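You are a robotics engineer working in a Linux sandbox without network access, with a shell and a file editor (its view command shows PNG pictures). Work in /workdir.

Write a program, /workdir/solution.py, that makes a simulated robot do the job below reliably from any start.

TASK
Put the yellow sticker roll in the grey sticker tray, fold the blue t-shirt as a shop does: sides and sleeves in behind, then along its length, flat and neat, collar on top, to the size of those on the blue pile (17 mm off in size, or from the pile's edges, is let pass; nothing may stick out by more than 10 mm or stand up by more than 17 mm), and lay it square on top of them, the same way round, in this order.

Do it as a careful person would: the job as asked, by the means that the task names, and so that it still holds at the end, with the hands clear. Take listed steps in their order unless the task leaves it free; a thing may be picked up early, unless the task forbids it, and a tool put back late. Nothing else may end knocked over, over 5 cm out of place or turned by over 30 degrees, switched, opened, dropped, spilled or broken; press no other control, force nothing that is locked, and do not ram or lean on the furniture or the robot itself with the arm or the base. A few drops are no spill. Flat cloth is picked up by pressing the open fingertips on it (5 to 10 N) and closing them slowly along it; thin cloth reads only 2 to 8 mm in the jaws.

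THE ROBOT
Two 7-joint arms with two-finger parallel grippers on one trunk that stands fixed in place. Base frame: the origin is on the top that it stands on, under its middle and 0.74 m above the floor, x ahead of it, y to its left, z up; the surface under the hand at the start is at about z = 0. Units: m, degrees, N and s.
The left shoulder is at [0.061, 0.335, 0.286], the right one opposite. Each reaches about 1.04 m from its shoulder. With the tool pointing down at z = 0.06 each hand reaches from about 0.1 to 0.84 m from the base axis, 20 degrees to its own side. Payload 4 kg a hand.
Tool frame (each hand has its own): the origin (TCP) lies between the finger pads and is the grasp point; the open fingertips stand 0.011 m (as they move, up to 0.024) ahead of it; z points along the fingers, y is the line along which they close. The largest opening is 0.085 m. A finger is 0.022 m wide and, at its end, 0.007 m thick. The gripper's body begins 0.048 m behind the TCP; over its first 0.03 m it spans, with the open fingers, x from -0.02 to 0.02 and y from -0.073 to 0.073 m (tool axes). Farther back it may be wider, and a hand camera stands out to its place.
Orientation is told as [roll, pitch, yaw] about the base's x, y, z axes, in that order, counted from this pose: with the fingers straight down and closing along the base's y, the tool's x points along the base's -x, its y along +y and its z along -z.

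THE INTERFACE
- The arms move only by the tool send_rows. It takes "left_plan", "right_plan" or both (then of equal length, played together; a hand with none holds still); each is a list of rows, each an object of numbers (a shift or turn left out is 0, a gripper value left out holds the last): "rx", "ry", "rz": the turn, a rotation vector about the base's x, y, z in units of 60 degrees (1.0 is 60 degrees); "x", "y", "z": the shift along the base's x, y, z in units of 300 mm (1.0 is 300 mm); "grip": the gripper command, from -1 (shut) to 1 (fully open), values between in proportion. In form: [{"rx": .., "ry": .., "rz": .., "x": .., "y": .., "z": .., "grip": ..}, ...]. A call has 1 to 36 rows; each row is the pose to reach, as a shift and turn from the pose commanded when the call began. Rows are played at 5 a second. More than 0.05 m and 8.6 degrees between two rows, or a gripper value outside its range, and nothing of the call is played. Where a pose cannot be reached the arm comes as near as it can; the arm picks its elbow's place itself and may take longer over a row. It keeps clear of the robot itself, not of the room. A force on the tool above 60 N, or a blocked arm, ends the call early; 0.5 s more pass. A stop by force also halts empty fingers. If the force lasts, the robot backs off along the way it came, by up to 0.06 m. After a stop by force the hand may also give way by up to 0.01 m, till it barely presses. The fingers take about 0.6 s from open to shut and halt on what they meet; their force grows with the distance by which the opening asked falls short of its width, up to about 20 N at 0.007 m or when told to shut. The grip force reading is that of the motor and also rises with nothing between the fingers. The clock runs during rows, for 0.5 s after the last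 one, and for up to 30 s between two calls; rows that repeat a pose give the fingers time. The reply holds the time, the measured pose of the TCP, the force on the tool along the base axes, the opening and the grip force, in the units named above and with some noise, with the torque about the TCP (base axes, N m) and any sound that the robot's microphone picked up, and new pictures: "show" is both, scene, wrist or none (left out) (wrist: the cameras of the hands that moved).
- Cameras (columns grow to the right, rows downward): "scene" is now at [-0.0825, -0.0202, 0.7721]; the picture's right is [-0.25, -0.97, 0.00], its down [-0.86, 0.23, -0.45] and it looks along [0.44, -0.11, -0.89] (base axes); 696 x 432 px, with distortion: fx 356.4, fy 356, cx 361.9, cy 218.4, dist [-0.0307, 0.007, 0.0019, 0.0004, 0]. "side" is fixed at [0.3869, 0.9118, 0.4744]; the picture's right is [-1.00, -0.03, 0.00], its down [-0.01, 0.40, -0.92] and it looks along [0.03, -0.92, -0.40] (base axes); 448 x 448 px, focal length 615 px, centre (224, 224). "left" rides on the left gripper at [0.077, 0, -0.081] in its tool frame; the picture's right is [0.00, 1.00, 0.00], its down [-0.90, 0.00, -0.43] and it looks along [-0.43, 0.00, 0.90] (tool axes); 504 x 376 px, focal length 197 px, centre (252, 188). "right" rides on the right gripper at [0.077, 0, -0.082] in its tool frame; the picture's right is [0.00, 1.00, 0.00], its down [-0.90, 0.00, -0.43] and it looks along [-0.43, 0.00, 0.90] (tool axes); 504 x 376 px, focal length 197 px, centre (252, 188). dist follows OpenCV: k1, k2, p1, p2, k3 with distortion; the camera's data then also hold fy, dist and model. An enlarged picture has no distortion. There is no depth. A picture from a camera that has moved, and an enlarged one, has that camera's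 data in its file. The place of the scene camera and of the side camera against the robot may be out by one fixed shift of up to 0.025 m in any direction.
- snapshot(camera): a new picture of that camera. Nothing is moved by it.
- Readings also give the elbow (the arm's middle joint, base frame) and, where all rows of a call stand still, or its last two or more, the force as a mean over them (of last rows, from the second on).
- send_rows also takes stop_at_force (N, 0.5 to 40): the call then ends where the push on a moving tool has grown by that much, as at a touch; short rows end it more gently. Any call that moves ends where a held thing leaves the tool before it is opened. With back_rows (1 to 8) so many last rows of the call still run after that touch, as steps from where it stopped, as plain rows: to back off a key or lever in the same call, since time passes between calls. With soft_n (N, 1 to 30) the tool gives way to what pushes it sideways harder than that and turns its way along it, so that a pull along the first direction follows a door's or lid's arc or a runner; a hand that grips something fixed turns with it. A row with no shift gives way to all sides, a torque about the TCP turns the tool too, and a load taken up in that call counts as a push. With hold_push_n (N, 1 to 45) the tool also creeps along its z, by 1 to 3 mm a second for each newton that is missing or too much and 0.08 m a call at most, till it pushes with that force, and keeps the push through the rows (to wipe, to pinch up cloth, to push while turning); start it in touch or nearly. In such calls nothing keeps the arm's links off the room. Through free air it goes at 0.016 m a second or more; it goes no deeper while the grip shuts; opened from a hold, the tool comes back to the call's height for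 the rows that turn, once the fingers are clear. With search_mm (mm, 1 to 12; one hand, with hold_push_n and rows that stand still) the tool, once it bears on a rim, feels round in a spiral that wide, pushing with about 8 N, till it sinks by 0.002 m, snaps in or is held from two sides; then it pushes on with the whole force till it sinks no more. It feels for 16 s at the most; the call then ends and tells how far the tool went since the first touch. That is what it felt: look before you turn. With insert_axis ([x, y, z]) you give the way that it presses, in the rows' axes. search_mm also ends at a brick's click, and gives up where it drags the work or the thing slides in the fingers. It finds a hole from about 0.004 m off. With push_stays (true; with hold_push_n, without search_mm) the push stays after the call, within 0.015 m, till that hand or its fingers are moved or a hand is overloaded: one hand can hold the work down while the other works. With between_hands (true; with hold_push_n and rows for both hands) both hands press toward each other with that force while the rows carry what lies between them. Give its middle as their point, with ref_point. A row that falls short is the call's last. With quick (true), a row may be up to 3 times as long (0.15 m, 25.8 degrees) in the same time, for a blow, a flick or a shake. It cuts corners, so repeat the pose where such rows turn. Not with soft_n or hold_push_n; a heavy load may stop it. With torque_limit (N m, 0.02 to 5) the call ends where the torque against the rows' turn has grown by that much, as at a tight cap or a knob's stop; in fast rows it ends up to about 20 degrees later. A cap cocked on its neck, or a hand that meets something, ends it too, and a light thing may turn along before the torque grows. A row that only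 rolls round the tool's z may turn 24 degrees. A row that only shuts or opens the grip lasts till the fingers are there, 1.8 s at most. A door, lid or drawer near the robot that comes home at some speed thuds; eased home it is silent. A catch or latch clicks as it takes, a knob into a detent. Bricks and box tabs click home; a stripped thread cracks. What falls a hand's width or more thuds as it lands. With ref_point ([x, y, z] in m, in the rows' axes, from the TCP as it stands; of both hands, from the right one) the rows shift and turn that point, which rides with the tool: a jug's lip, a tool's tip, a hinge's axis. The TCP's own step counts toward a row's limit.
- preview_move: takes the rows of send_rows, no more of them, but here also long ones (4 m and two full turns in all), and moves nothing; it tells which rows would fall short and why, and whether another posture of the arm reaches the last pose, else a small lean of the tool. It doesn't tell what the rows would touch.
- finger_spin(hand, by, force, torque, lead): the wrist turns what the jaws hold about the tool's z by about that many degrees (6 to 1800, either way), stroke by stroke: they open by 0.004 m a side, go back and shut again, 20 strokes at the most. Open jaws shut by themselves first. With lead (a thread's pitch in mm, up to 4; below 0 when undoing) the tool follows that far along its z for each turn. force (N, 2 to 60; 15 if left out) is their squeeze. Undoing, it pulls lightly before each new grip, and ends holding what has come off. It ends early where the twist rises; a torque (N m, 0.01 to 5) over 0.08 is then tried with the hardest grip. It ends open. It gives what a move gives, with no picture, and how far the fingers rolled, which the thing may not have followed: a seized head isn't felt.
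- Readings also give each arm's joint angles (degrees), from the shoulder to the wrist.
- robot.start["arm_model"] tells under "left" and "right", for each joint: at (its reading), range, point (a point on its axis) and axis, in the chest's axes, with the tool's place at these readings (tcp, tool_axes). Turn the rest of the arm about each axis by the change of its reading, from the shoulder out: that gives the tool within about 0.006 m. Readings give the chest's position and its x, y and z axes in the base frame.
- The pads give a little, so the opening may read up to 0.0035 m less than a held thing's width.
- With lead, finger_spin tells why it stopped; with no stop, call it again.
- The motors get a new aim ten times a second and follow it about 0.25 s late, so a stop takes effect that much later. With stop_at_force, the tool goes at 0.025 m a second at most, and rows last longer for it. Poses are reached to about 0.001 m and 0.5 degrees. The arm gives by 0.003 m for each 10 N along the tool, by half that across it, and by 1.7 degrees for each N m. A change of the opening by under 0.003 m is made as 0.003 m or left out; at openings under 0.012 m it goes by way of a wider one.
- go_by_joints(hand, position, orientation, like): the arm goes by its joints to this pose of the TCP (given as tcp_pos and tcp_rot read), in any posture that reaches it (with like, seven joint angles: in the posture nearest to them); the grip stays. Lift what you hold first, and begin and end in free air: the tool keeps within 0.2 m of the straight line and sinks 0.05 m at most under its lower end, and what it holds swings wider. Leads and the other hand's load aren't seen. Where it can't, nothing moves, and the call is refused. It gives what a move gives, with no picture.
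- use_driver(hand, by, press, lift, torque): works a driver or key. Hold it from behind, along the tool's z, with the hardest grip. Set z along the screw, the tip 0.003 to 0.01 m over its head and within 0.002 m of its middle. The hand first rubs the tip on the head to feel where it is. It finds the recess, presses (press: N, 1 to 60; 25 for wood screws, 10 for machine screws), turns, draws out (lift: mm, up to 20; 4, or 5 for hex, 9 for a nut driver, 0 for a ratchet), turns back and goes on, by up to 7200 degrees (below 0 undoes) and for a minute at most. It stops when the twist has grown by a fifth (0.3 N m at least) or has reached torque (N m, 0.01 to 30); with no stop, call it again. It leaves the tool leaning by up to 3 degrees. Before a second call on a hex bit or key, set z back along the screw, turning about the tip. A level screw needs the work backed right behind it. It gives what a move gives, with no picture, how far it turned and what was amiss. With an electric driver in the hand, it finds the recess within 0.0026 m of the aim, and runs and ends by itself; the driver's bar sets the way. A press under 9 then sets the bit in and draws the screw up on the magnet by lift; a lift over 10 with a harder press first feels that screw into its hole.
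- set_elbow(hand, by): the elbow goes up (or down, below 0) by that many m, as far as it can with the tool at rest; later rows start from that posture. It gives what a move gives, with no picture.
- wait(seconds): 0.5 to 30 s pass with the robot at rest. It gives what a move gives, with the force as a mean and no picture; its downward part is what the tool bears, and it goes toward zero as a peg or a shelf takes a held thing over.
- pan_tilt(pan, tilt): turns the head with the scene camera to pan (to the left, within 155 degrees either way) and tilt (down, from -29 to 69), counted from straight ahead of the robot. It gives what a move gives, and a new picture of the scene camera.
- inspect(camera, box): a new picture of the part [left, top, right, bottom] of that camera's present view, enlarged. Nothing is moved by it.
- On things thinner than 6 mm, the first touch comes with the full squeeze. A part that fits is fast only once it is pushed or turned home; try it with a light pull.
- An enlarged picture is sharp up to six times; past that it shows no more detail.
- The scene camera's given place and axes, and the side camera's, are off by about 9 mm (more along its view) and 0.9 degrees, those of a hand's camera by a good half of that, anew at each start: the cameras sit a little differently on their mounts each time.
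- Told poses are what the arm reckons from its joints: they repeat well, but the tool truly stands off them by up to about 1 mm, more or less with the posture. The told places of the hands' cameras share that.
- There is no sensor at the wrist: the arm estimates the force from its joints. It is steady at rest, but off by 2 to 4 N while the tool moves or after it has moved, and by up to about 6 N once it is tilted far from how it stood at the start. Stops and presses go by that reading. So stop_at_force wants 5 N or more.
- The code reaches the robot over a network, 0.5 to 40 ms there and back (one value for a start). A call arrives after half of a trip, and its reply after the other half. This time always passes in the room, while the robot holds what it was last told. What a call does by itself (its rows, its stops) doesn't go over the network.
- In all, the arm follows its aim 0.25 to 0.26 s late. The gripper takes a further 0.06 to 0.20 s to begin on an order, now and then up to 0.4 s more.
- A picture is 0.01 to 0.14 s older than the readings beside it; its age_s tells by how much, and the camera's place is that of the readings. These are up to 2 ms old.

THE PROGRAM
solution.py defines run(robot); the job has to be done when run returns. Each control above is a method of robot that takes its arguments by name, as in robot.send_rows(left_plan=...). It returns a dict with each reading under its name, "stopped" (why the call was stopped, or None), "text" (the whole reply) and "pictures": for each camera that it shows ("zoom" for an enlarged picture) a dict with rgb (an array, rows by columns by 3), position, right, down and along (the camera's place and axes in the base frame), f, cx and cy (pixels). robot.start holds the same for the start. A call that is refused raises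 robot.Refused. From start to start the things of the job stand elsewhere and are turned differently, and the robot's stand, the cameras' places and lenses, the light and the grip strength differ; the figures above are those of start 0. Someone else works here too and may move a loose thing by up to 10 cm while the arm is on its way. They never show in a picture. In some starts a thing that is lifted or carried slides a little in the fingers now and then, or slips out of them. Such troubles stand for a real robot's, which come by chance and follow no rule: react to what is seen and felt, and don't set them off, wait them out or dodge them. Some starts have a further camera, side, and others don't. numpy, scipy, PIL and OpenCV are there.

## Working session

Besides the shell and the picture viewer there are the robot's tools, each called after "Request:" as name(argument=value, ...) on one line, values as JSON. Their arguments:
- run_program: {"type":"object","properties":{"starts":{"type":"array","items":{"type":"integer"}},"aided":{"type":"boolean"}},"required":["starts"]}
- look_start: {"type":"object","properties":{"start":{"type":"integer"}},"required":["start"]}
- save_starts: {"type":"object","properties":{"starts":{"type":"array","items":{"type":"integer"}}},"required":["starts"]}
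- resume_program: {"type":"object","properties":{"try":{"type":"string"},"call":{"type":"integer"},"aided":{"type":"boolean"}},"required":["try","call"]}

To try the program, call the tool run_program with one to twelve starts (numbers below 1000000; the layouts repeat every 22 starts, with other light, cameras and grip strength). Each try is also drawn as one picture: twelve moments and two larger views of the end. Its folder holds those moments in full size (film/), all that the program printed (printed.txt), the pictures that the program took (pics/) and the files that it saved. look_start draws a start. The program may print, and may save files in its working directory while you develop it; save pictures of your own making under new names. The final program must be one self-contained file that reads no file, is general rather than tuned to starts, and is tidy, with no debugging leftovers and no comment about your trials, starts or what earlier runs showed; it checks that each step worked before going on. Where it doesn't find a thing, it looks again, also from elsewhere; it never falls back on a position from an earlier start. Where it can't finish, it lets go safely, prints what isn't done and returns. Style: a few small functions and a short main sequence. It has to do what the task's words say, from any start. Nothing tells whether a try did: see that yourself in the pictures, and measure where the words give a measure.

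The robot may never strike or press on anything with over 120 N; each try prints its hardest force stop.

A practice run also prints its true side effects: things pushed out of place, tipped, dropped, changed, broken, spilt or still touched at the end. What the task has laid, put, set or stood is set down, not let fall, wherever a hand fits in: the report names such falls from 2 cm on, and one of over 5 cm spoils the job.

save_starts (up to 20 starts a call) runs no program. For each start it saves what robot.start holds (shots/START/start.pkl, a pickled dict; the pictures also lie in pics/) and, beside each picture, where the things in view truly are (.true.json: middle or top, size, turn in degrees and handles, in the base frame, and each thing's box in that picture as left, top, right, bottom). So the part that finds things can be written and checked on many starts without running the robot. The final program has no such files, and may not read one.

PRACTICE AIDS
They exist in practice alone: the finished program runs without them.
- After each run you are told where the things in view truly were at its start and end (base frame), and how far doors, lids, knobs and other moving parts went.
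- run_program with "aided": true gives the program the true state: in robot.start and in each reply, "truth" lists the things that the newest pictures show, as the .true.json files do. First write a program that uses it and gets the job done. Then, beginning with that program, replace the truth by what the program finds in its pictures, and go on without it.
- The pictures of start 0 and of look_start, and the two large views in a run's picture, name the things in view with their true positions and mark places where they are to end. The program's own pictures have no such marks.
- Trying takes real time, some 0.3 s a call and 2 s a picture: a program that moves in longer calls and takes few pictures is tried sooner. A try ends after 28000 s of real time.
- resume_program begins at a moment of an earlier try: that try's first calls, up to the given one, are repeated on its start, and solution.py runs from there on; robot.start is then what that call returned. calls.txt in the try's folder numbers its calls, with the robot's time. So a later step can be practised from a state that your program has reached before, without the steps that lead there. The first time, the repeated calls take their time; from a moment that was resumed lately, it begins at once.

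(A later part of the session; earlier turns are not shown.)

View /workdir/pics/m.png

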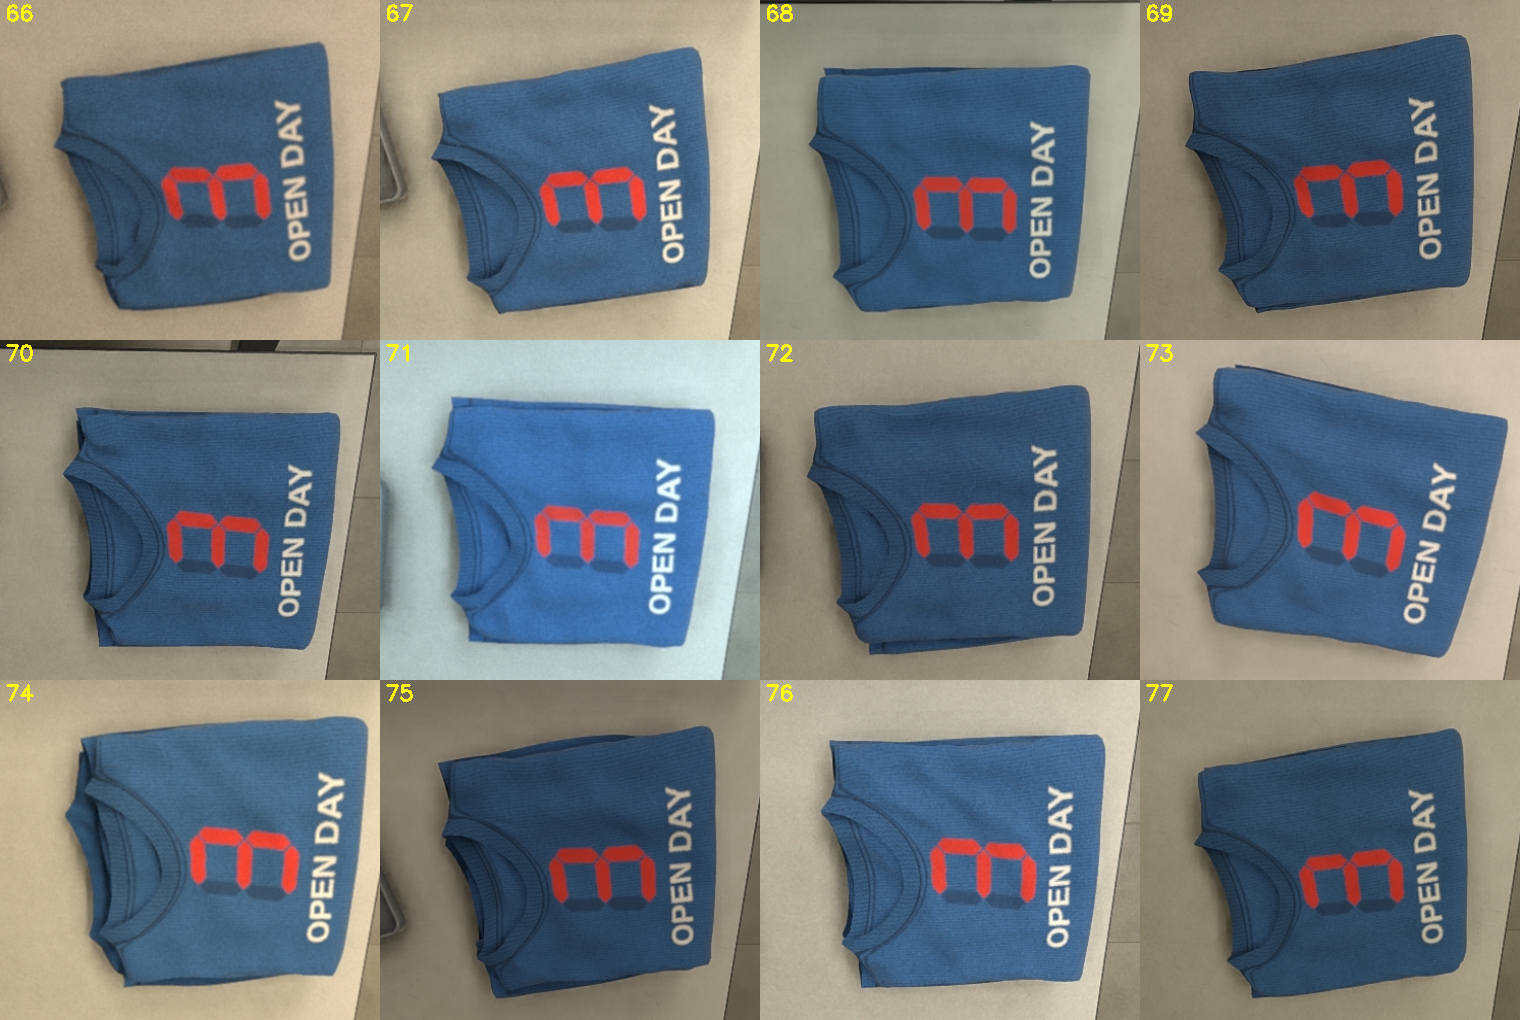

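View /workdir/pics/p.png

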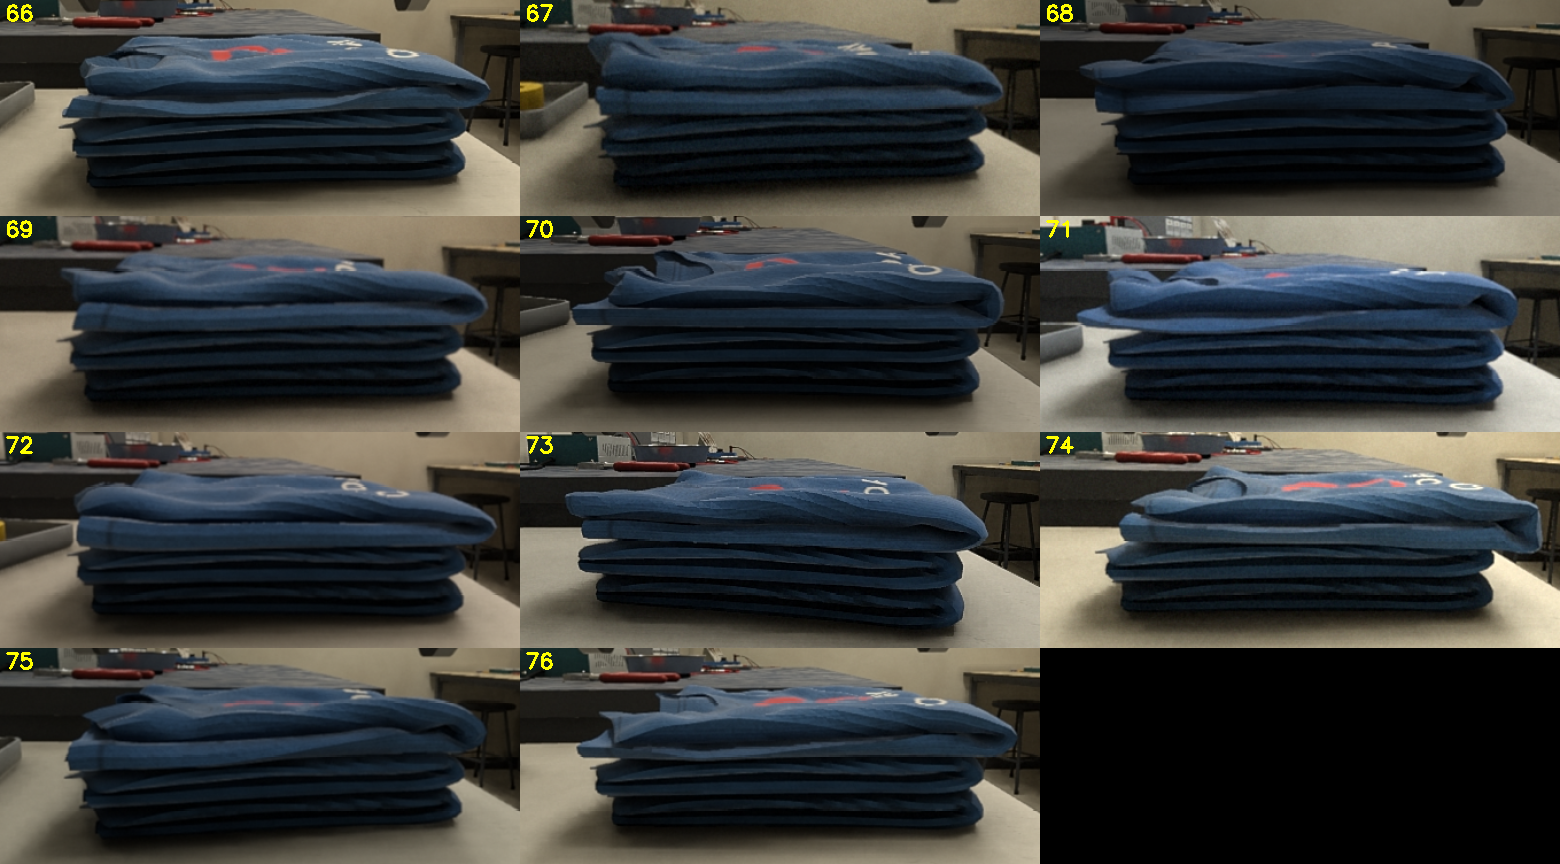

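```bash
cd /workdir; ls; ls dev; wc -l dev/*.py; cat dev/a_head.py
```

```text
__pycache__
dev
pics
runs
shots
solution.py
start0
a_head.py
b_see.py
build.sh
c_arms.py
d_steps.py
data.py
e1.py
e10.py
e2.py
e3.py
e4.py
e5.py
e6.py
e7.py
e8.py
e9.py
err.pkl
fake.py
fin.py
lg.sh
lib.py
mk.sh
mont.py
sm.py
steps.py
steps2.py
t1.py
t2.py
t3.py
var.py
var.sh
vis.py
z_dev.py
   72 dev/a_head.py
  163 dev/b_see.py
  125 dev/c_arms.py
  345 dev/d_steps.py
    8 dev/data.py
   28 dev/e1.py
   28 dev/e10.py
   29 dev/e2.py
   31 dev/e3.py
   18 dev/e4.py
    9 dev/e5.py
   23 dev/e6.py
   30 dev/e7.py
   38 dev/e8.py
   11 dev/e9.py
   47 dev/fake.py
   15 dev/fin.py
  133 dev/lib.py
   11 dev/mont.py
   25 dev/sm.py
  110 dev/steps.py
   25 dev/steps2.py
   22 dev/t1.py
   30 dev/t2.py
   20 dev/t3.py
    2 dev/var.py
   25 dev/vis.py
   85 dev/z_dev.py
 1508 total
"""Put the sticker roll in its tray, fold the t-shirt, and lay it on the pile.

The shirt lies face down, collar towards the robot.  Both hands fold its sides in and bring the hem up to the
collar.  One hand spins that packet half round on the table.  Both then take it by the collar end, where nothing
can fall open, and lay it over onto the pile, so that it ends face up with the collar towards the robot.

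A place on a level is (x, y, angle).  A shirt's own axes are u, from the neck to the hem, and v, to the left of u.
"""
from collections import namedtuple

import cv2
import numpy as np
from scipy.optimize import least_squares
from scipy.spatial.transform import Rotation


def joined(left, right=None):
    """An outline from its two halves, each given as a left half; one will do where they are alike."""
    return np.vstack([left, np.array(right or left)[::-1] * (1, -1)])


HEM, HALF_WIDTH = 0.435, 0.166          # the open shirt: from neck to hem, from middle to side seam
FOLD, CREASE = 0.213, 0.0945            # a shirt of the pile: from neck to fold, from middle to side
COLLAR_TIPS = 0.015                     # they stand out beyond the neck
CLOTH, TRAY_RIM, TRAY_FLOOR, ROLL_HEIGHT = 0.003, 0.022, 0.004, 0.024
LET_PASS = 0.017

SHOULDER = [(0.0, 0.009), (-0.003, 0.028), (-0.008, 0.043), (-COLLAR_TIPS, 0.053), (-0.003, 0.068), (0.007, CREASE)]
SLEEVE = [(0.032, 0.156), (0.052, 0.194), (0.094, 0.263), (0.185, 0.206), (0.169, HALF_WIDTH)]
OPEN_SIDE, FOLDED_SIDE = SHOULDER + SLEEVE + [(HEM, HALF_WIDTH)], SHOULDER + [(HEM, CREASE)]
PILE = joined([(0.002, 0.009), (-0.001, 0.028), (-0.009, 0.049), (0.002, 0.063), (0.013, 0.087), (0.098, 0.088),
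               (0.193, 0.082), (0.204, 0.074), (0.208, 0.01)])
TRAY = joined([(-0.065, 0.05), (0.065, 0.05)])

# The forms that the shirt goes through: its outline, its rough angle, and whether its size is to be measured.
Form = namedtuple("Form", "shape facing measured")
OPEN = Form(joined(OPEN_SIDE), 0, False)
HALF_FOLDED = Form(joined(FOLDED_SIDE, OPEN_SIDE), 0, False)
STRIP = Form(joined(FOLDED_SIDE), 0, True)
PACKET = Form(joined(SHOULDER + [(0.225, CREASE)]), 0, True)
SPUN = PACKET._replace(facing=180)


class Trouble(Exception):
    """A step did not go as it should."""


class Missed(Trouble):
    """The fingers do not hold what they should."""


def to_base(place, points):
    c, s = np.cos(place[2]), np.sin(place[2])
    return np.asarray(points) @ [[c, s], [-s, c]] + place[:2]


def to_own(place, points):
    c, s = np.cos(place[2]), np.sin(place[2])
    return (np.asarray(points) - place[:2]) @ [[c, -s], [s, c]]


def outside(shape, points):
    """How far each point lies outside the outline (below 0 within it)."""
    sides = np.roll(shape, -1, axis=0) - shape
    rel = np.reshape(points, (-1, 1, 2)) - shape
    along = np.clip((rel * sides).sum(2) / (sides ** 2).sum(1), 0, 1)
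    distance = np.linalg.norm(rel - along[..., None] * sides, axis=2).min(1)
    spans = (rel[..., 1] < 0) != (rel[..., 1] < sides[:, 1])
    crosses = spans & (rel[..., 0] < sides[:, 0] * rel[..., 1] / (sides[:, 1] + 1e-12))
    return np.where(crosses.sum(1) % 2, -distance, distance)
```

```bash
cd /workdir; cat dev/b_see.py
```

```text
# ---------------------------------------------------------------- seeing

CELL = 0.003
MAP_CORNER = np.array([-0.1, -0.7])
MAP_CELLS = MAP_CORNER + CELL * np.mgrid[:330, :430].transpose(1, 2, 0)
Cloth = namedtuple("Cloth", "form place length half_width outline misfit")


class View:
    """A picture from a hand's camera; `error` is the shift and turn by which that camera sits off its told place."""

    def __init__(self, picture, error=np.zeros(6)):
        self.picture = picture
        self.centre = np.array([picture["cx"], picture["cy"]]) - 0.5
        self.correct(error)
        rgb = np.log(cv2.GaussianBlur(picture["rgb"].astype(np.float32), (0, 0), 0.6) + 4)
        red = rgb[..., 0]
        table = np.median(rgb[(red >= np.percentile(red, 70)) & (red <= np.percentile(red, 95))], axis=0)
        rgb -= table
        self.light, self.blue = rgb[..., 1], rgb[..., 2] - rgb[..., 0]
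        self.yellow = rgb[..., 1] - rgb[..., 2]

    def correct(self, error):
        axes = np.array([self.picture[name] for name in ("right", "down", "along")]).T
        self.place = self.picture["position"] + axes @ error[:3]
        self.axes = axes @ Rotation.from_rotvec(error[3:]).as_matrix()

    def to_level(self, pixels, z):
        flat = (np.reshape(pixels, (-1, 2)) - self.centre) / self.picture["f"]
        rays = np.c_[flat, np.ones(len(flat))] @ self.axes.T
        return self.place[:2] + rays[:, :2] * (z - self.place[2]) / np.minimum(rays[:, 2:], -1e-3)

    def to_pixels(self, points, z):
        rays = (np.concatenate([points, np.full_like(points[..., :1], z)], axis=-1) - self.place) @ self.axes
        return self.centre + self.picture["f"] * rays[..., :2] / np.maximum(rays[..., 2:], 1e-3)

    def sample(self, image, points, z):
        """The image's values at a 2-d array of points on a level; 0 where they are out of view."""
        return cv2.remap(image.astype(np.float32), self.to_pixels(points, z).astype(np.float32), None, cv2.INTER_LINEAR)

    def cloth_map(self, z, without):
        """Where on the map there is blue cloth, but for what lies within the outline `without`."""
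        cloth = self.sample(self.blue > 0.5, MAP_CELLS, z)
        return cloth if without is None else cv2.fillPoly(cloth, [np.int32((without - MAP_CORNER) / CELL)[:, ::-1]], 0)

    def cloth_edge(self, place, shape, z):
        """The pixels round the patch of blue cloth that covers most of the shape at this place."""
        mask = cv2.resize(self.blue, None, fx=3, fy=3, interpolation=cv2.INTER_LINEAR) > 0.42
        _, patches = cv2.connectedComponents(mask.astype(np.uint8))
        corners = np.round(self.to_pixels(to_base(place, shape), z) * 3 + 1).clip(-9999, 9999).astype(np.int32)
        covered = patches[cv2.fillPoly(np.zeros(mask.shape, np.uint8), [corners], 1) > 0]
        if not covered.any():
            return np.zeros((0, 2))
        patch = (patches == np.bincount(covered[covered > 0]).argmax()).astype(np.uint8)
        edge = (cv2.findContours(patch, cv2.RETR_EXTERNAL, cv2.CHAIN_APPROX_NONE)[0][0][::6, 0] - 1) / 3
        return edge[((edge > 1) & (edge < np.array(self.blue.shape[::-1]) - 2)).all(1)]


def best_match(evidence, shape, angles, rim):
    """The place on the map where the evidence is highest within the shape and lowest just round it, and its score."""
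    middle = (shape.min(0) + shape.max(0)) / 2
    half = int((np.linalg.norm(shape - middle, axis=1).max() + rim) / CELL) + 1
    padded = cv2.copyMakeBorder(evidence, half, half, half, half, cv2.BORDER_CONSTANT, value=0)
    disc = cv2.getStructuringElement(cv2.MORPH_ELLIPSE, (2 * int(rim / CELL) + 1,) * 2)
    best = (-np.inf, None)
    for angle in np.radians(angles):
        corners = (to_base([0, 0, angle], shape - middle) / CELL + half)[:, ::-1]
        within = cv2.fillPoly(np.zeros((2 * half + 1,) * 2, np.float32), [np.int32(corners * 16)], 1, shift=4)
        around = cv2.dilate(within, disc) - within
        scores = cv2.matchTemplate(padded, within / within.sum() - around / around.sum(), cv2.TM_CCORR)
        _, score, _, (column, row) = cv2.minMaxLoc(scores)
        if score > best[0]:
            best = (score, np.array([*to_base([*MAP_CELLS[row, column], angle], -middle), angle]))
    return best


def fit(misfit, guess):
    return least_squares(misfit, guess, loss="cauchy", f_scale=0.002, x_scale=0.01, max_nfev=40).x


def find_shirt(view, form, pile_outline=None):
    """The shirt in this form, or None."""
    z = 2 * CLOTH if form.measured else CLOTH
    score, place = best_match(view.cloth_map(z, pile_outline), form.shape, form.facing + np.arange(-40, 41, 4), 0.03)
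    outline = view.to_level(view.cloth_edge(place, form.shape, z), z)
    if score < 0.55 or len(outline) < 50:
        return None
    size = form.shape.max(0)

    def misfit(x):
        return outside(form.shape * (1 + form.measured * x[3:] / size), to_own(x[:3], outline))

    x = fit(misfit, [*place, 0, 0])
    return Cloth(form, x[:3], *(size + x[3:]), outline, abs(misfit(x))) if abs(x[3:]).max() < 0.04 else None


def calibrate(views, shirt):
    """The errors of the hands' cameras under which all their views of the open shirt agree."""
    edges = [(hand, view, view.cloth_edge(shirt, OPEN.shape, CLOTH)[::2]) for hand, view in views]

    def misfit(x):
        parts = [x[3:] * 0.3]
        for hand, view, edge in edges:
            view.correct(x[3:9] if hand == "left" else x[9:])
            parts.append(outside(OPEN.shape, to_own(x[:3], view.to_level(edge, CLOTH))))
        return np.concatenate(parts)

    x = least_squares(misfit, np.r_[shirt, np.zeros(12)], loss="soft_l1", f_scale=0.003, x_scale=0.01, max_nfev=15).x
    x = fit(misfit, x)
    return {"left": x[3:9], "right": x[9:]}, x[:3], np.median(abs(misfit(x)))


def find_pile(view, shirt_outline):
    """The place of the pile's top shirt and its height, which its apparent size tells; None if there is none."""
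    score, place = best_match(view.cloth_map(0.04, shirt_outline), PILE, np.arange(-40, 41, 4), 0.03)
    edge = view.cloth_edge(place, PILE, 0.04)
    if score < 0.7 or len(edge) < 50:
        return None
    x = fit(lambda x: outside(PILE, to_own(x[:3], view.to_level(edge, x[3] - 0.004))), [*place, 0.04])
    return x[:3], x[3]


def overhang(view, pile, top):
    """How far the cloth on the pile stands out beyond its collar end, its far end, its right and its left."""
    edge = to_own(pile, view.to_level(view.cloth_edge(pile, PILE, top), top + 0.01))
    (near, right), (far, left) = edge.min(0), edge.max(0)
    return np.array([-near - COLLAR_TIPS, far - FOLD, -right - CREASE, left - CREASE])


def find_tray(view):
    """The tray's place, or None."""
    blue = cv2.GaussianBlur(view.blue, (0, 0), 1.5)
    grey = np.clip(blue / 0.1, 0, 1) * (blue < 0.26) * np.clip(-view.light / 0.25, 0, 1) * (view.light > -1.3)
    evidence = view.sample(np.maximum(grey, view.yellow > 0.45), MAP_CELLS, 0.7 * TRAY_RIM)
    score, place = best_match(evidence, TRAY, np.arange(0, 180, 6), 0.015)
    return place if score > 0.45 else None


def find_roll(view, pile, pile_top):
    """The middle of the roll, be it on the pile or down on the table; None if there is none."""
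    count, patches, stats, _ = cv2.connectedComponentsWithStats(((view.yellow > 0.6) & (view.light > -1.2)).astype(np.uint8))
    for patch in 1 + np.argsort(-stats[1:, cv2.CC_STAT_AREA])[:3]:
        hull = cv2.convexHull(np.argwhere(patches == patch)[:, ::-1].astype(np.int32))[:, 0]
        for base in (pile_top, 0):
            z = base + ROLL_HEIGHT / 2
            middle, size, _ = cv2.minAreaRect(view.to_level(hull, z).astype(np.float32))
            if not base or outside(PILE, to_own(pile, middle))[0] < 0.005:
                break
        if 0.03 < min(size) < 0.065 and max(size) < 0.13:
            return np.array([*middle, z])
    return None


def find_far_edge(view, shirt):
    """The x at which the table ends beyond the hem: where the picture darkens most sharply."""
    xs = to_base(shirt, (HEM, 0))[0] + np.arange(0.0, 0.16, 0.002)
    grid = np.stack(np.meshgrid(xs, shirt[1] + np.arange(-0.1, 0.15, 0.005), indexing="ij"), axis=-1)
    light = view.sample(view.light, grid, 0)
    clear = cv2.dilate(view.sample(view.blue, grid, 0), np.ones((5, 1))) < 0.3
    drop = (light[:-2] - light[2:]) * clear[1:-1]
    return xs[1 + int(np.median(drop.argmax(0)))]
```

```bash
cd /workdir; cat dev/c_arms.py; cat dev/d_steps.py
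```

```text
# ---------------------------------------------------------------- moving

SIDE = {"left": 1, "right": -1}
WIDE = 0.085
LEAN, YAW, GAP = slice(3, 5), 5, 6


def unit(angle):
    return np.array([np.cos(angle), np.sin(angle)])


def shoulder(hand):
    return np.array([0.061, 0.335 * SIDE[hand], 0.286])


def turn_of(pose):
    lean = pose[LEAN]
    return Rotation.from_rotvec([-lean[1], lean[0], 0], degrees=True) * Rotation.from_euler("z", pose[YAW], degrees=True)


def tcp_of(pose):
    """The fingertips swing forward as the jaws close; the TCP lies that far behind them."""
    ahead = np.sqrt(0.057 ** 2 - (max(abs(pose[GAP]), 0.003) / 2 - 0.005) ** 2) - 0.0328
    return pose[:3] + turn_of(pose).apply([0, 0, ahead])


def at(hand, xy, z, yaw, gap, lean=(0, 0), give=None):
    """A pose: the fingertips' place, the lean of the wrist along x and y, the yaw and the opening.

    An opening below 0 means shut on a thing of that width.  Where the wrist would be too near to its shoulder or
    too far from it, it leans further along `give`."""
    out = np.array(xy) - shoulder(hand)[:2]
    give = out / np.linalg.norm(out) if give is None else give
    for extra in [*sorted(range(-35, 36), key=abs), 0]:
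        pose = np.array([*xy, z, *(lean + extra * give), yaw, gap])
        wrist = pose[:3] + turn_of(pose).apply([0, 0, 0.334]) - shoulder(hand)
        if np.hypot(*wrist[:2]) > 0.263 and np.linalg.norm(wrist) < 0.70:
            break
    return pose


def changed(pose, shift=(0, 0), up=0.0, gap=None, lean=(0, 0)):
    return np.array([*(pose[:5] + [*shift, up, *lean]), pose[YAW], pose[GAP] if gap is None else gap])


class Arms:
    """Both arms, and the poses that they were last told."""

    def __init__(self, robot):
        self.robot, self.reply = robot, robot.start
        self.pose = {hand: np.array([0, 0, 0, 0, 0, 180, self.opening(hand)]) for hand in SIDE}
        for hand in SIDE:
            self.take_stock(hand)

    def opening(self, hand):
        return self.reply[hand + "_gripper_width"]

    def take_stock(self, hand):
        """Go on from the measured pose."""
        pose = self.pose[hand].copy()
        turn = Rotation.from_euler("xyz", self.reply[hand + "_tcp_rot"], degrees=True)
        up = turn.apply([0, 0, 1])
        pose[LEAN] = np.degrees(np.arccos(min(up[2], 1))) * up[:2] / max(np.hypot(*up[:2]), 1e-9)
        pose[YAW] += (turn_of(pose).inv() * turn).as_rotvec(degrees=True)[2]
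        pose[:3] += self.reply[hand + "_tcp_pos"] - tcp_of(pose)
        self.pose[hand] = pose

    def by_joints(self, hand, pose, like):
        """Go to the pose in a posture that leaves every joint room for the job."""
        self.reply = self.robot.go_by_joints(hand=hand, position=tcp_of(pose).tolist(), like=like,
                                             orientation=turn_of(pose).as_euler("xyz", degrees=True).tolist())
        self.pose[hand] = changed(pose, gap=self.pose[hand][GAP])
        self.take_stock(hand)

    def row(self, hand, pose):
        shift = (tcp_of(pose) - tcp_of(self.pose[hand])) / 0.3
        turn = (turn_of(pose) * turn_of(self.pose[hand]).inv()).as_rotvec(degrees=True) / 60
        return dict(zip(("x", "y", "z", "rx", "ry", "rz", "grip"), map(float, [*shift, *turn, 2 * np.clip(pose[GAP] / WIDE, 0, 1) - 1])))

    def move(self, ways, step=0.04, **options):
        """Take each hand through its poses (one, or as many as the other hand); Trouble if it does not get there."""
        stations = np.array([np.vstack([self.pose[hand], way]) for hand, way in ways.items()]).transpose(1, 0, 2)
        rows = []
        for start, end in zip(stations, stations[1:]):
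            count = max(max(np.linalg.norm(d[:3]) / step, np.linalg.norm(d[3:GAP]) / 7.5) for d in end - start)
            rows += list(np.linspace(start, end, max(int(np.ceil(count)), 1) + 1)[1:])
        for first in range(0, len(rows), 36):
            self.play(list(ways), rows[first:first + 36], options)

    def play(self, hands, rows, options):
        plans = {hand + "_plan": [self.row(hand, poses[i]) for poses in rows] for i, hand in enumerate(hands)}
        self.reply = self.robot.send_rows(**plans, **options)
        goals, stopped = dict(zip(hands, rows[-1])), self.reply["stopped"]
        self.pose.update(goals)
        if stopped or "out of reach" in self.reply["text"]:
            short = max(np.linalg.norm(tcp_of(goals[hand]) - self.reply[hand + "_tcp_pos"]) for hand in hands)
            for hand in hands:
                self.take_stock(hand)
            if stopped and "left the tool" in stopped:
                if any(goal[GAP] <= 0 for goal in goals.values()):
                    raise Missed("it slipped out of the fingers")
                self.move(goals, **options)
            elif stopped or short > 0.008:
                raise Trouble(stopped or "a hand could not reach its pose")

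    def touch(self, hand, depth, force):
        """Lower the hand by this depth at most, till it presses with that force."""
        goal = changed(self.pose[hand], up=-depth)
        rows = np.linspace(self.pose[hand], goal, int(depth / 0.005) + 2)[1:]
        self.reply = self.robot.send_rows(**{hand + "_plan": [self.row(hand, pose) for pose in rows]}, stop_at_force=force)
        self.pose[hand] = goal
        if self.reply["stopped"]:
            self.take_stock(hand)

    def lift(self, hands, up):
        self.move({hand: changed(self.pose[hand], up=up) for hand in hands})

    def set_gap(self, hands, gap):
        self.move({hand: changed(self.pose[hand], gap=gap) for hand in hands})

    def check_hold(self, hands, least):
        if min(self.opening(hand) for hand in hands) < least:
            raise Missed("the fingers are empty")


# ---------------------------------------------------------------- looking about

LOOK_HEIGHT = 0.32


class Job:
    """The arms, and what their cameras last showed."""

    def __init__(self, robot):
        self.arms = Arms(robot)
        self.error = {hand: np.zeros(6) for hand in SIDE}
        self.shirt = self.pile = self.pile_top = self.far_edge = None
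        self.misses = 0

    def look(self, **spots):
        """The views from above these spots (x, y, yaw)."""
        poses = {hand: at(hand, spot[:2], LOOK_HEIGHT, spot[2], WIDE) for hand, spot in spots.items()}
        self.arms.move({hand: [pose, pose] for hand, pose in poses.items()}, show="wrist")
        return {hand: self.view(hand) for hand in spots}

    def view(self, hand):
        return View(self.arms.reply["pictures"][hand], self.error[hand])

    def search(self, hand, spot, finder, name):
        """What the finder makes of the view from above the spot, or else from round about it."""
        for dx, dy in ((0, 0), (0.04, -0.05), (-0.04, 0.05), (0.08, 0.03)):
            found = finder(self.look(**{hand: (spot[0] + dx, spot[1] + dy, spot[2])})[hand])
            if found is not None:
                return found
        raise Trouble(f"the {name} was not found")

    def park(self, hand):
        xy, yaw = ((0.42, 0.24), 270) if hand == "left" else ((0.40, -0.27), 135)
        self.arms.move({hand: at(hand, xy, 0.26, yaw, WIDE)})

    def see_shirt(self, *forms):
        """Find the shirt, in whichever of these forms fits best."""
        def best(view):
            found = [find_shirt(view, form, to_base(self.pile, PILE)) for form in forms]
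            return min(filter(None, found), key=lambda shirt: shirt.misfit.mean(), default=None)

        self.park("left")
        x, y = to_base(self.shirt.place, (forms[0].shape.min(0) + forms[0].shape.max(0)) / 2)
        self.shirt = self.search("right", (x, y + 0.02, 90), best, "t-shirt")

    def over_pile(self):
        x, y = (0.47, 0.24) if self.pile is None else to_base(self.pile, (FOLD / 2, 0))
        return x, y - 0.05, 270

    def see_pile(self):
        self.pile, self.pile_top = self.search("left", self.over_pile(), lambda view: find_pile(view, self.shirt.outline), "pile")

    def room_by_pile(self):
        """The y up to which the table is free."""
        return to_base(self.pile, PILE)[:, 1].min() - 0.01


def survey(job):
    """Find the shirt and the table's far edge, and by the shirt's outline the true places of the cameras."""
    job.arms.by_joints("left", at("left", (0.42, 0.22), LOOK_HEIGHT, 180, WIDE), [10, 15, 0, 82, 0, 83, -10])
    job.arms.by_joints("right", at("right", (0.42, -0.15), LOOK_HEIGHT, 180, WIDE), [25, 18, 0, 80, 0, 82, -25])
    for _ in range(3):
        shirt = job.search("right", (0.42, -0.15, 180), lambda view: find_shirt(view, OPEN), "t-shirt")
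        x, y = to_base(shirt.place, (HEM / 2, 0))
        first = job.look(left=(0.42, 0.2, 180), right=(x + 0.04, y, 180))
        second = job.look(left=(0.40, 0.2, 270), right=(x, y - 0.03, 90))
        error, place, misfit = calibrate([*first.items(), *second.items()], shirt.place)
        if misfit < 0.0012:
            job.error, job.shirt = error, shirt._replace(place=place)
            job.far_edge = find_far_edge(job.view("right"), place)
            return
    raise Trouble("the views of the t-shirt do not agree")


# ---------------------------------------------------------------- the sticker roll

def roll_to_tray(job):
    """Move the roll till it is seen to lie in the tray."""
    job.park("right")
    for _ in range(6):
        job.see_pile()
        tray = job.search("left", (0.33, 0.25, 180), find_tray, "sticker tray")
        roll = job.search("left", (0.36, 0.25, 180), lambda view: find_roll(view, job.pile, job.pile_top), "sticker roll")
        if outside(TRAY, to_own(tray, roll[:2]))[0] < -0.025:
            return
        try:
            carry_roll(job, roll, tray)
        except Missed as missed:
            print(f"The sticker roll: {missed}; trying again.")
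        job.arms.set_gap(["left"], max(job.arms.pose["left"][GAP], 0.07))
        job.arms.lift(["left"], 0.06)
    raise Trouble("the sticker roll would not go into the tray")


def carry_roll(job, roll, tray):
    """Grip the roll, carry it low to the tray and set it down; back to where it was if the tray's rim is in the way."""
    arms, base = job.arms, roll[2] - ROLL_HEIGHT / 2
    lean = max(np.linalg.norm(at("left", xy, 0.02, 0, 0)[LEAN]) for xy in (roll[:2], tray[:2])) + 3

    def round_roll(xy, bottom, gap):
        """The pose with the roll's middle between the pads, if its bottom is at that height."""
        bearing = np.arctan2(*(xy - shoulder("left")[:2])[::-1])
        tips = xy - 0.004 * np.sin(np.radians(lean)) * unit(bearing)
        return at("left", tips, bottom + 0.008, 180 + np.degrees(bearing), gap, lean * unit(bearing))

    arms.move({"left": [round_roll(roll[:2], base + 0.05, WIDE)] * 2}, show="wrist")
    seen = find_roll(job.view("left"), job.pile, job.pile_top)
    if seen is None or np.linalg.norm(seen - roll) > 0.012:
        raise Missed("it has moved")
    spot = (seen[:2] + roll[:2]) / 2
    arms.move({"left": [round_roll(spot, base, gap) for gap in (0.08, 0.065, 0.052)]}, step=0.025)
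    arms.set_gap(["left"], -0.052)
    arms.check_hold(["left"], 0.015)
    clear = max(base + 0.007, TRAY_RIM + 0.012)
    way = [round_roll(xy, z, -0.052) for xy, z in ((spot, base), (spot, clear), (tray[:2], clear))]
    arms.move({"left": way[1:]}, step=0.03)
    arms.check_hold(["left"], 0.015)
    arms.touch("left", clear + 0.004, 7)
    if way[-1][2] - arms.pose["left"][2] < clear - 0.015:
        arms.move({"left": way[::-1]}, step=0.03)


# ---------------------------------------------------------------- handling cloth

# The inner finger stands on `point`; the outer one starts `gap` away, at the cloth's edge, and closes `inward`.
Pinch = namedtuple("Pinch", "point inward gap yaw lean")
EMPTY = 0.001


def pinch_pose(hand, pinch, gap, z, tilt=0.0, onward=0.0):
    """The pose that keeps the inner finger on the pinch's point, or that far inward of it, whatever the opening."""
    centre = pinch.point + pinch.inward * (onward - max(gap, 0.006) / 2)
    across = np.array([-pinch.inward[1], pinch.inward[0]])
    pose = at(hand, centre, z, pinch.yaw, gap, pinch.lean - tilt * pinch.inward, give=across)
    return changed(pose, up=0.008 * abs(np.sin(np.radians(pose[LEAN] @ across))))


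def end_pinches(place, u, v, inward, gap):
    """A pinch for each hand near the corners of one end of the cloth, its camera and wrist facing outward."""
    leftward = np.sign(np.cos(place[2]))
    across = leftward * unit(place[2] + np.pi / 2)
    yaw = np.degrees(np.arctan2(across[1], across[0]))
    return {hand: Pinch(to_base(place, (u, side * leftward * v)), inward * unit(place[2]), gap, yaw + 90 + 90 * side, 4 * side * across)
            for hand, side in SIDE.items()}


def take_up(job, pinches, z, least, step=0.0):
    """Press the open fingers on the cloth, draw the outer one in, and lift a little to see that the hold lasts.

    The inner finger stands `step` higher than the outer one.  After each miss the fingers press harder."""
    def poses(hand, stages):
        return [pinch_pose(hand, pinches[hand], gap, z + up - 0.0006 * job.misses, np.degrees(step / (max(gap, 0.018) + 0.007)))
                for gap, up in stages]

    first = next(iter(pinches))
    job.arms.move({first: poses(first, [(pinches[first].gap, 0.12)])})
    job.arms.move({hand: poses(hand, [(pinch.gap, up) for up in (0.07, 0.02, 0.008, 0)]) for hand, pinch in pinches.items()})
    job.arms.move({hand: poses(hand, [(gap, 0) for gap in (*np.linspace(pinch.gap, 0.014, 5)[1:], 0)]) for hand, pinch in pinches.items()})
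    job.arms.check_hold(pinches, least)
    job.arms.move({hand: changed(job.arms.pose[hand], 0.004 * pinch.inward, 0.015) for hand, pinch in pinches.items()})
    job.arms.check_hold(pinches, least)


def let_go(arms, onward):
    """Open in the air, so that the pinched edge drops flat, and leave onward, the way that cannot hook it."""
    arms.set_gap(onward, 0.022)
    arms.move({hand: [changed(arms.pose[hand], way * far, up, 0.045, -way * lean)
                      for far, up, lean in ((0.014, 0, 0), (0.035, 0.008, 5), (0.04, 0.05, 14))] for hand, way in onward.items()})


def turn_over(arms, pinches, reaches, heights):
    """Swing the pinched edge over a crease that lies `reach` inward of each pinch, and drop it from that height."""
    def arc(hand):
        reach, height = reaches[hand], heights[hand]
        span = reach + np.sqrt(reach ** 2 - (height - 0.012) ** 2) - 0.003
        return [pinch_pose(hand, pinches[hand], 0, 0.003 + 0.7 * reach * np.sin(np.pi * t) + (height - 0.003) * t, onward=span * t)
                for t in np.linspace(0, 1, 3 + int(max(reaches.values()) / 0.013))[2:]]

    arms.move({hand: arc(hand) for hand in pinches})
    let_go(arms, {hand: pinch.inward for hand, pinch in pinches.items()})


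def slide(job, goal, presses, z, gap, pivot=(0, 0)):
    """Press on the shirt at these spots (u, v, yaw) and slide it to the goal, turning it about the pivot."""
    start, end = (np.array([*to_base(place, pivot), place[2]]) for place in (job.shirt.place, goal))

    def poses(hand, stages):
        *spot, yaw = presses[hand]
        places = [(start + (end - start) * t, up) for t, up in stages]
        return [at(hand, to_base(place, np.subtract(spot, pivot)), z + up, yaw + np.degrees(place[2]), gap) for place, up in places]

    job.arms.move({hand: poses(hand, [(0, up) for up in (0.07, 0.02, 0.008, 0, 0)]) for hand in presses})
    job.arms.move({hand: poses(hand, [(1, 0), (1, 0)]) for hand in presses}, step=0.018)
    job.arms.lift(presses, 0.07)
    job.shirt = job.shirt._replace(place=goal)


def pat(arms, hand, place, base, spots):
    """Press the cloth down at these spots (u, v) with the open fingertips."""
    for spot in spots:
        pose = at(hand, to_base(place, spot), base + 0.02, 180 + np.degrees(place[2]), 0.04)
        arms.move({hand: [changed(pose, up=0.04), pose]})
        arms.touch(hand, 0.022, 6)
        arms.move({hand: changed(pose, up=0.04)})


# ---------------------------------------------------------------- the shirt

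SLEEVE_PINCH, SIDE_PINCH = (0.102, 0.234, 0.026, 0.035), (0.395, 0.139, 0.030, 0.024)
PAT_SLEEVES = 1
HEM_MARGIN, HEM_HEIGHT, HEM_INSET, FOLD_AT = 0.030, 0.04, 0.025, 0.227
OVERLAP, NECK_OUT, NECK_INSET, DROP, LAY_SHORT, LAY_FAR = 0.018, 0.004, 0.022, 0.05, 0.0, 0.02


def fold_side(job, near, far):
    """Fold in the side of the near hand, which takes the sleeve while the far one takes the hem."""
    place, side = job.shirt.place, SIDE[near]
    inward, yaw = unit(place[2] - side * np.pi / 2), 180 + np.degrees(place[2])
    pinches, reaches, heights = {}, {}, {}
    for hand, (u, v, gap, height) in ((near, SLEEVE_PINCH), (far, SIDE_PINCH)):
        point = to_base(place, (u, side * v))
        if outside(job.shirt.outline, point)[0] < 0:
            pinches[hand], reaches[hand], heights[hand] = Pinch(point, inward, gap, yaw, np.zeros(2)), v - CREASE, height
    if not pinches:
        raise Trouble(f"the {near} side of the t-shirt lies awry")
    take_up(job, pinches, 0.0, EMPTY)
    turn_over(job.arms, pinches, reaches, heights)


def fold_left(job):
    fold_side(job, "left", "right")


def fold_right(job):
    """Slide the shirt to where both hands reach all of it, and fold its right side in."""
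    goal = np.array([min(0.175, job.far_edge - HEM - 0.012), min(-0.03, job.room_by_pile() - CREASE - 0.025), 0])
    for _ in range(3):
        if (abs(job.shirt.place - goal) < (0.015, 0.02, 0.08)).all():
            return fold_side(job, "right", "left")
        job.arms.move({"right": at("right", to_base(job.shirt.place, (0.36, 0.05)), 0.15, 180, 0.02)})
        slide(job, goal, {"left": (0.09, 0.06, 180), "right": (0.33, 0.05, 180)}, 0.002, 0.02)
        job.see_shirt(HALF_FOLDED)
    raise Trouble("the t-shirt does not slide")


def fold_length(job):
    """Press the sleeves down, and bring the hem up to a little short of the collar."""
    if PAT_SLEEVES: pat(job.arms, "right", job.shirt.place, 0.002, [(0.085, -0.01), (0.14, 0)])
    strip, u = job.shirt, job.shirt.length - HEM_MARGIN
    pinches = end_pinches(strip.place, u, strip.half_width - HEM_INSET, -1, HEM_MARGIN + 0.004)
    take_up(job, dict(reversed(pinches.items())), 0.0005, EMPTY)
    turn_over(job.arms, pinches, dict.fromkeys(SIDE, u - FOLD_AT - 0.003), dict.fromkeys(SIDE, HEM_HEIGHT))


def spin(job):
    """Spin the packet half round under one hand, into the open; the cloth lags, so the hand turns a little more."""
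    middle, angle = (job.shirt.length / 2, 0), np.radians(-188)
    centre = (0.40, min(-0.06, job.room_by_pile() - 0.17))
    job.park("right")
    slide(job, np.array([*(centre - middle[0] * unit(angle)), angle]), {"left": (*middle, 270)}, 0.006, 0.08, middle)


def lay_on_pile(job):
    """Lift the packet by its collar end, set its fold on the pile's far edge and lay it over towards the robot."""
    job.see_pile()
    arms, packet, top = job.arms, job.shirt, job.pile_top
    hem = 2 * packet.length + 0.012 - HEM
    u, v = max(hem + OVERLAP, 0.04), packet.half_width - NECK_INSET
    pinches = end_pinches(packet.place, u, v, 1, u + NECK_OUT)
    take_up(job, dict(reversed(pinches.items())), 0.0025, 0.003, step=0.005)
    length, quarter = packet.length - u + 0.008, np.linspace(0, np.pi / 2, 12)[1:]
    arms.move({hand: [pinch_pose(hand, pinch, 0, 0.003 + (length + top + 0.025) * np.sin(a), 11 * np.cos(a), 0.1 * (1 - np.cos(a)))
                      for a in quarter] for hand, pinch in pinches.items()})
    arms.check_hold(SIDE, EMPTY)
    landing = end_pinches(job.pile, (FOLD + packet.length) / 2 + LAY_FAR + 0.01, v, -1, 0)
    run = np.sqrt(length ** 2 - (DROP - 0.018) ** 2) - LAY_SHORT + 0.01
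    arms.move({hand: [pinch_pose(hand, pinch, 0, top + length + up, -25) for up in (0.025, 0)] for hand, pinch in landing.items()}, step=0.03)
    arms.move({hand: [pinch_pose(hand, pinch, 0, top + DROP + (length - DROP) * abs(np.cos(a)) ** 1.15,
                                 -25 * (1 - a / quarter[-1]), run * np.sin(a) ** 1.15) for a in quarter] for hand, pinch in landing.items()})
    let_go(arms, {hand: pinch.inward for hand, pinch in landing.items()})
    job.park("right")


def pat_flat(job):
    """Press the shirt down on the pile, from its fold to its shoulders."""
    pat(job.arms, "left", job.pile, job.pile_top, [(u, v) for u in (0.185, 0.135, 0.08) for v in (-0.047, 0.047)])


def check_on_pile(job):
    beyond = overhang(job.look(left=job.over_pile())["left"], job.pile, job.pile_top)
    if beyond.max() > LET_PASS:
        raise Trouble(f"the t-shirt stands out {1000 * beyond.max():.0f} mm beyond the pile")


# ---------------------------------------------------------------- the job

def withdraw(arms):
    """Set down whatever the hands hold, open them and raise them."""
    holding = [hand for hand in SIDE if arms.pose[hand][GAP] <= 0]
    if holding:
        arms.move({hand: changed(arms.pose[hand], up=min(0.07 - arms.pose[hand][2], 0)) for hand in holding})
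        arms.set_gap(holding, 0.06 if max(map(arms.opening, holding)) > 0.02 else 0.03)
    arms.move({hand: changed(arms.pose[hand], up=max(0.1 - arms.pose[hand][2], 0)) for hand in SIDE})


def advance(job, step, result=None):
    """Do a step on the shirt till it is seen in the resulting form."""
    before = job.shirt.form
    for job.misses in range(4):
        try:
            step(job)
            if result is None:
                return
        except Missed as missed:
            print(f"The t-shirt: {missed}; trying again.")
            withdraw(job.arms)
        job.see_shirt(*filter(None, (result, before)))
        neat = np.percentile(job.shirt.misfit, 98) < 0.02
        if neat and job.shirt.form is result:
            return
        if not neat and before.measured:
            break
    raise Trouble(f"the step {step.__name__} left the t-shirt out of shape")


def work(job):
    survey(job)
    roll_to_tray(job)
    job.see_shirt(OPEN)
    advance(job, fold_left, HALF_FOLDED)
    advance(job, fold_right, STRIP)
    advance(job, fold_length, PACKET)
    advance(job, spin, SPUN)
    advance(job, lay_on_pile)
    pat_flat(job)
    check_on_pile(job)


def run(robot):
    job = Job(robot)
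    try:
        work(job)
    except (Trouble, robot.Refused) as trouble:
        print("Not done:", trouble)
        withdraw(job.arms)
```

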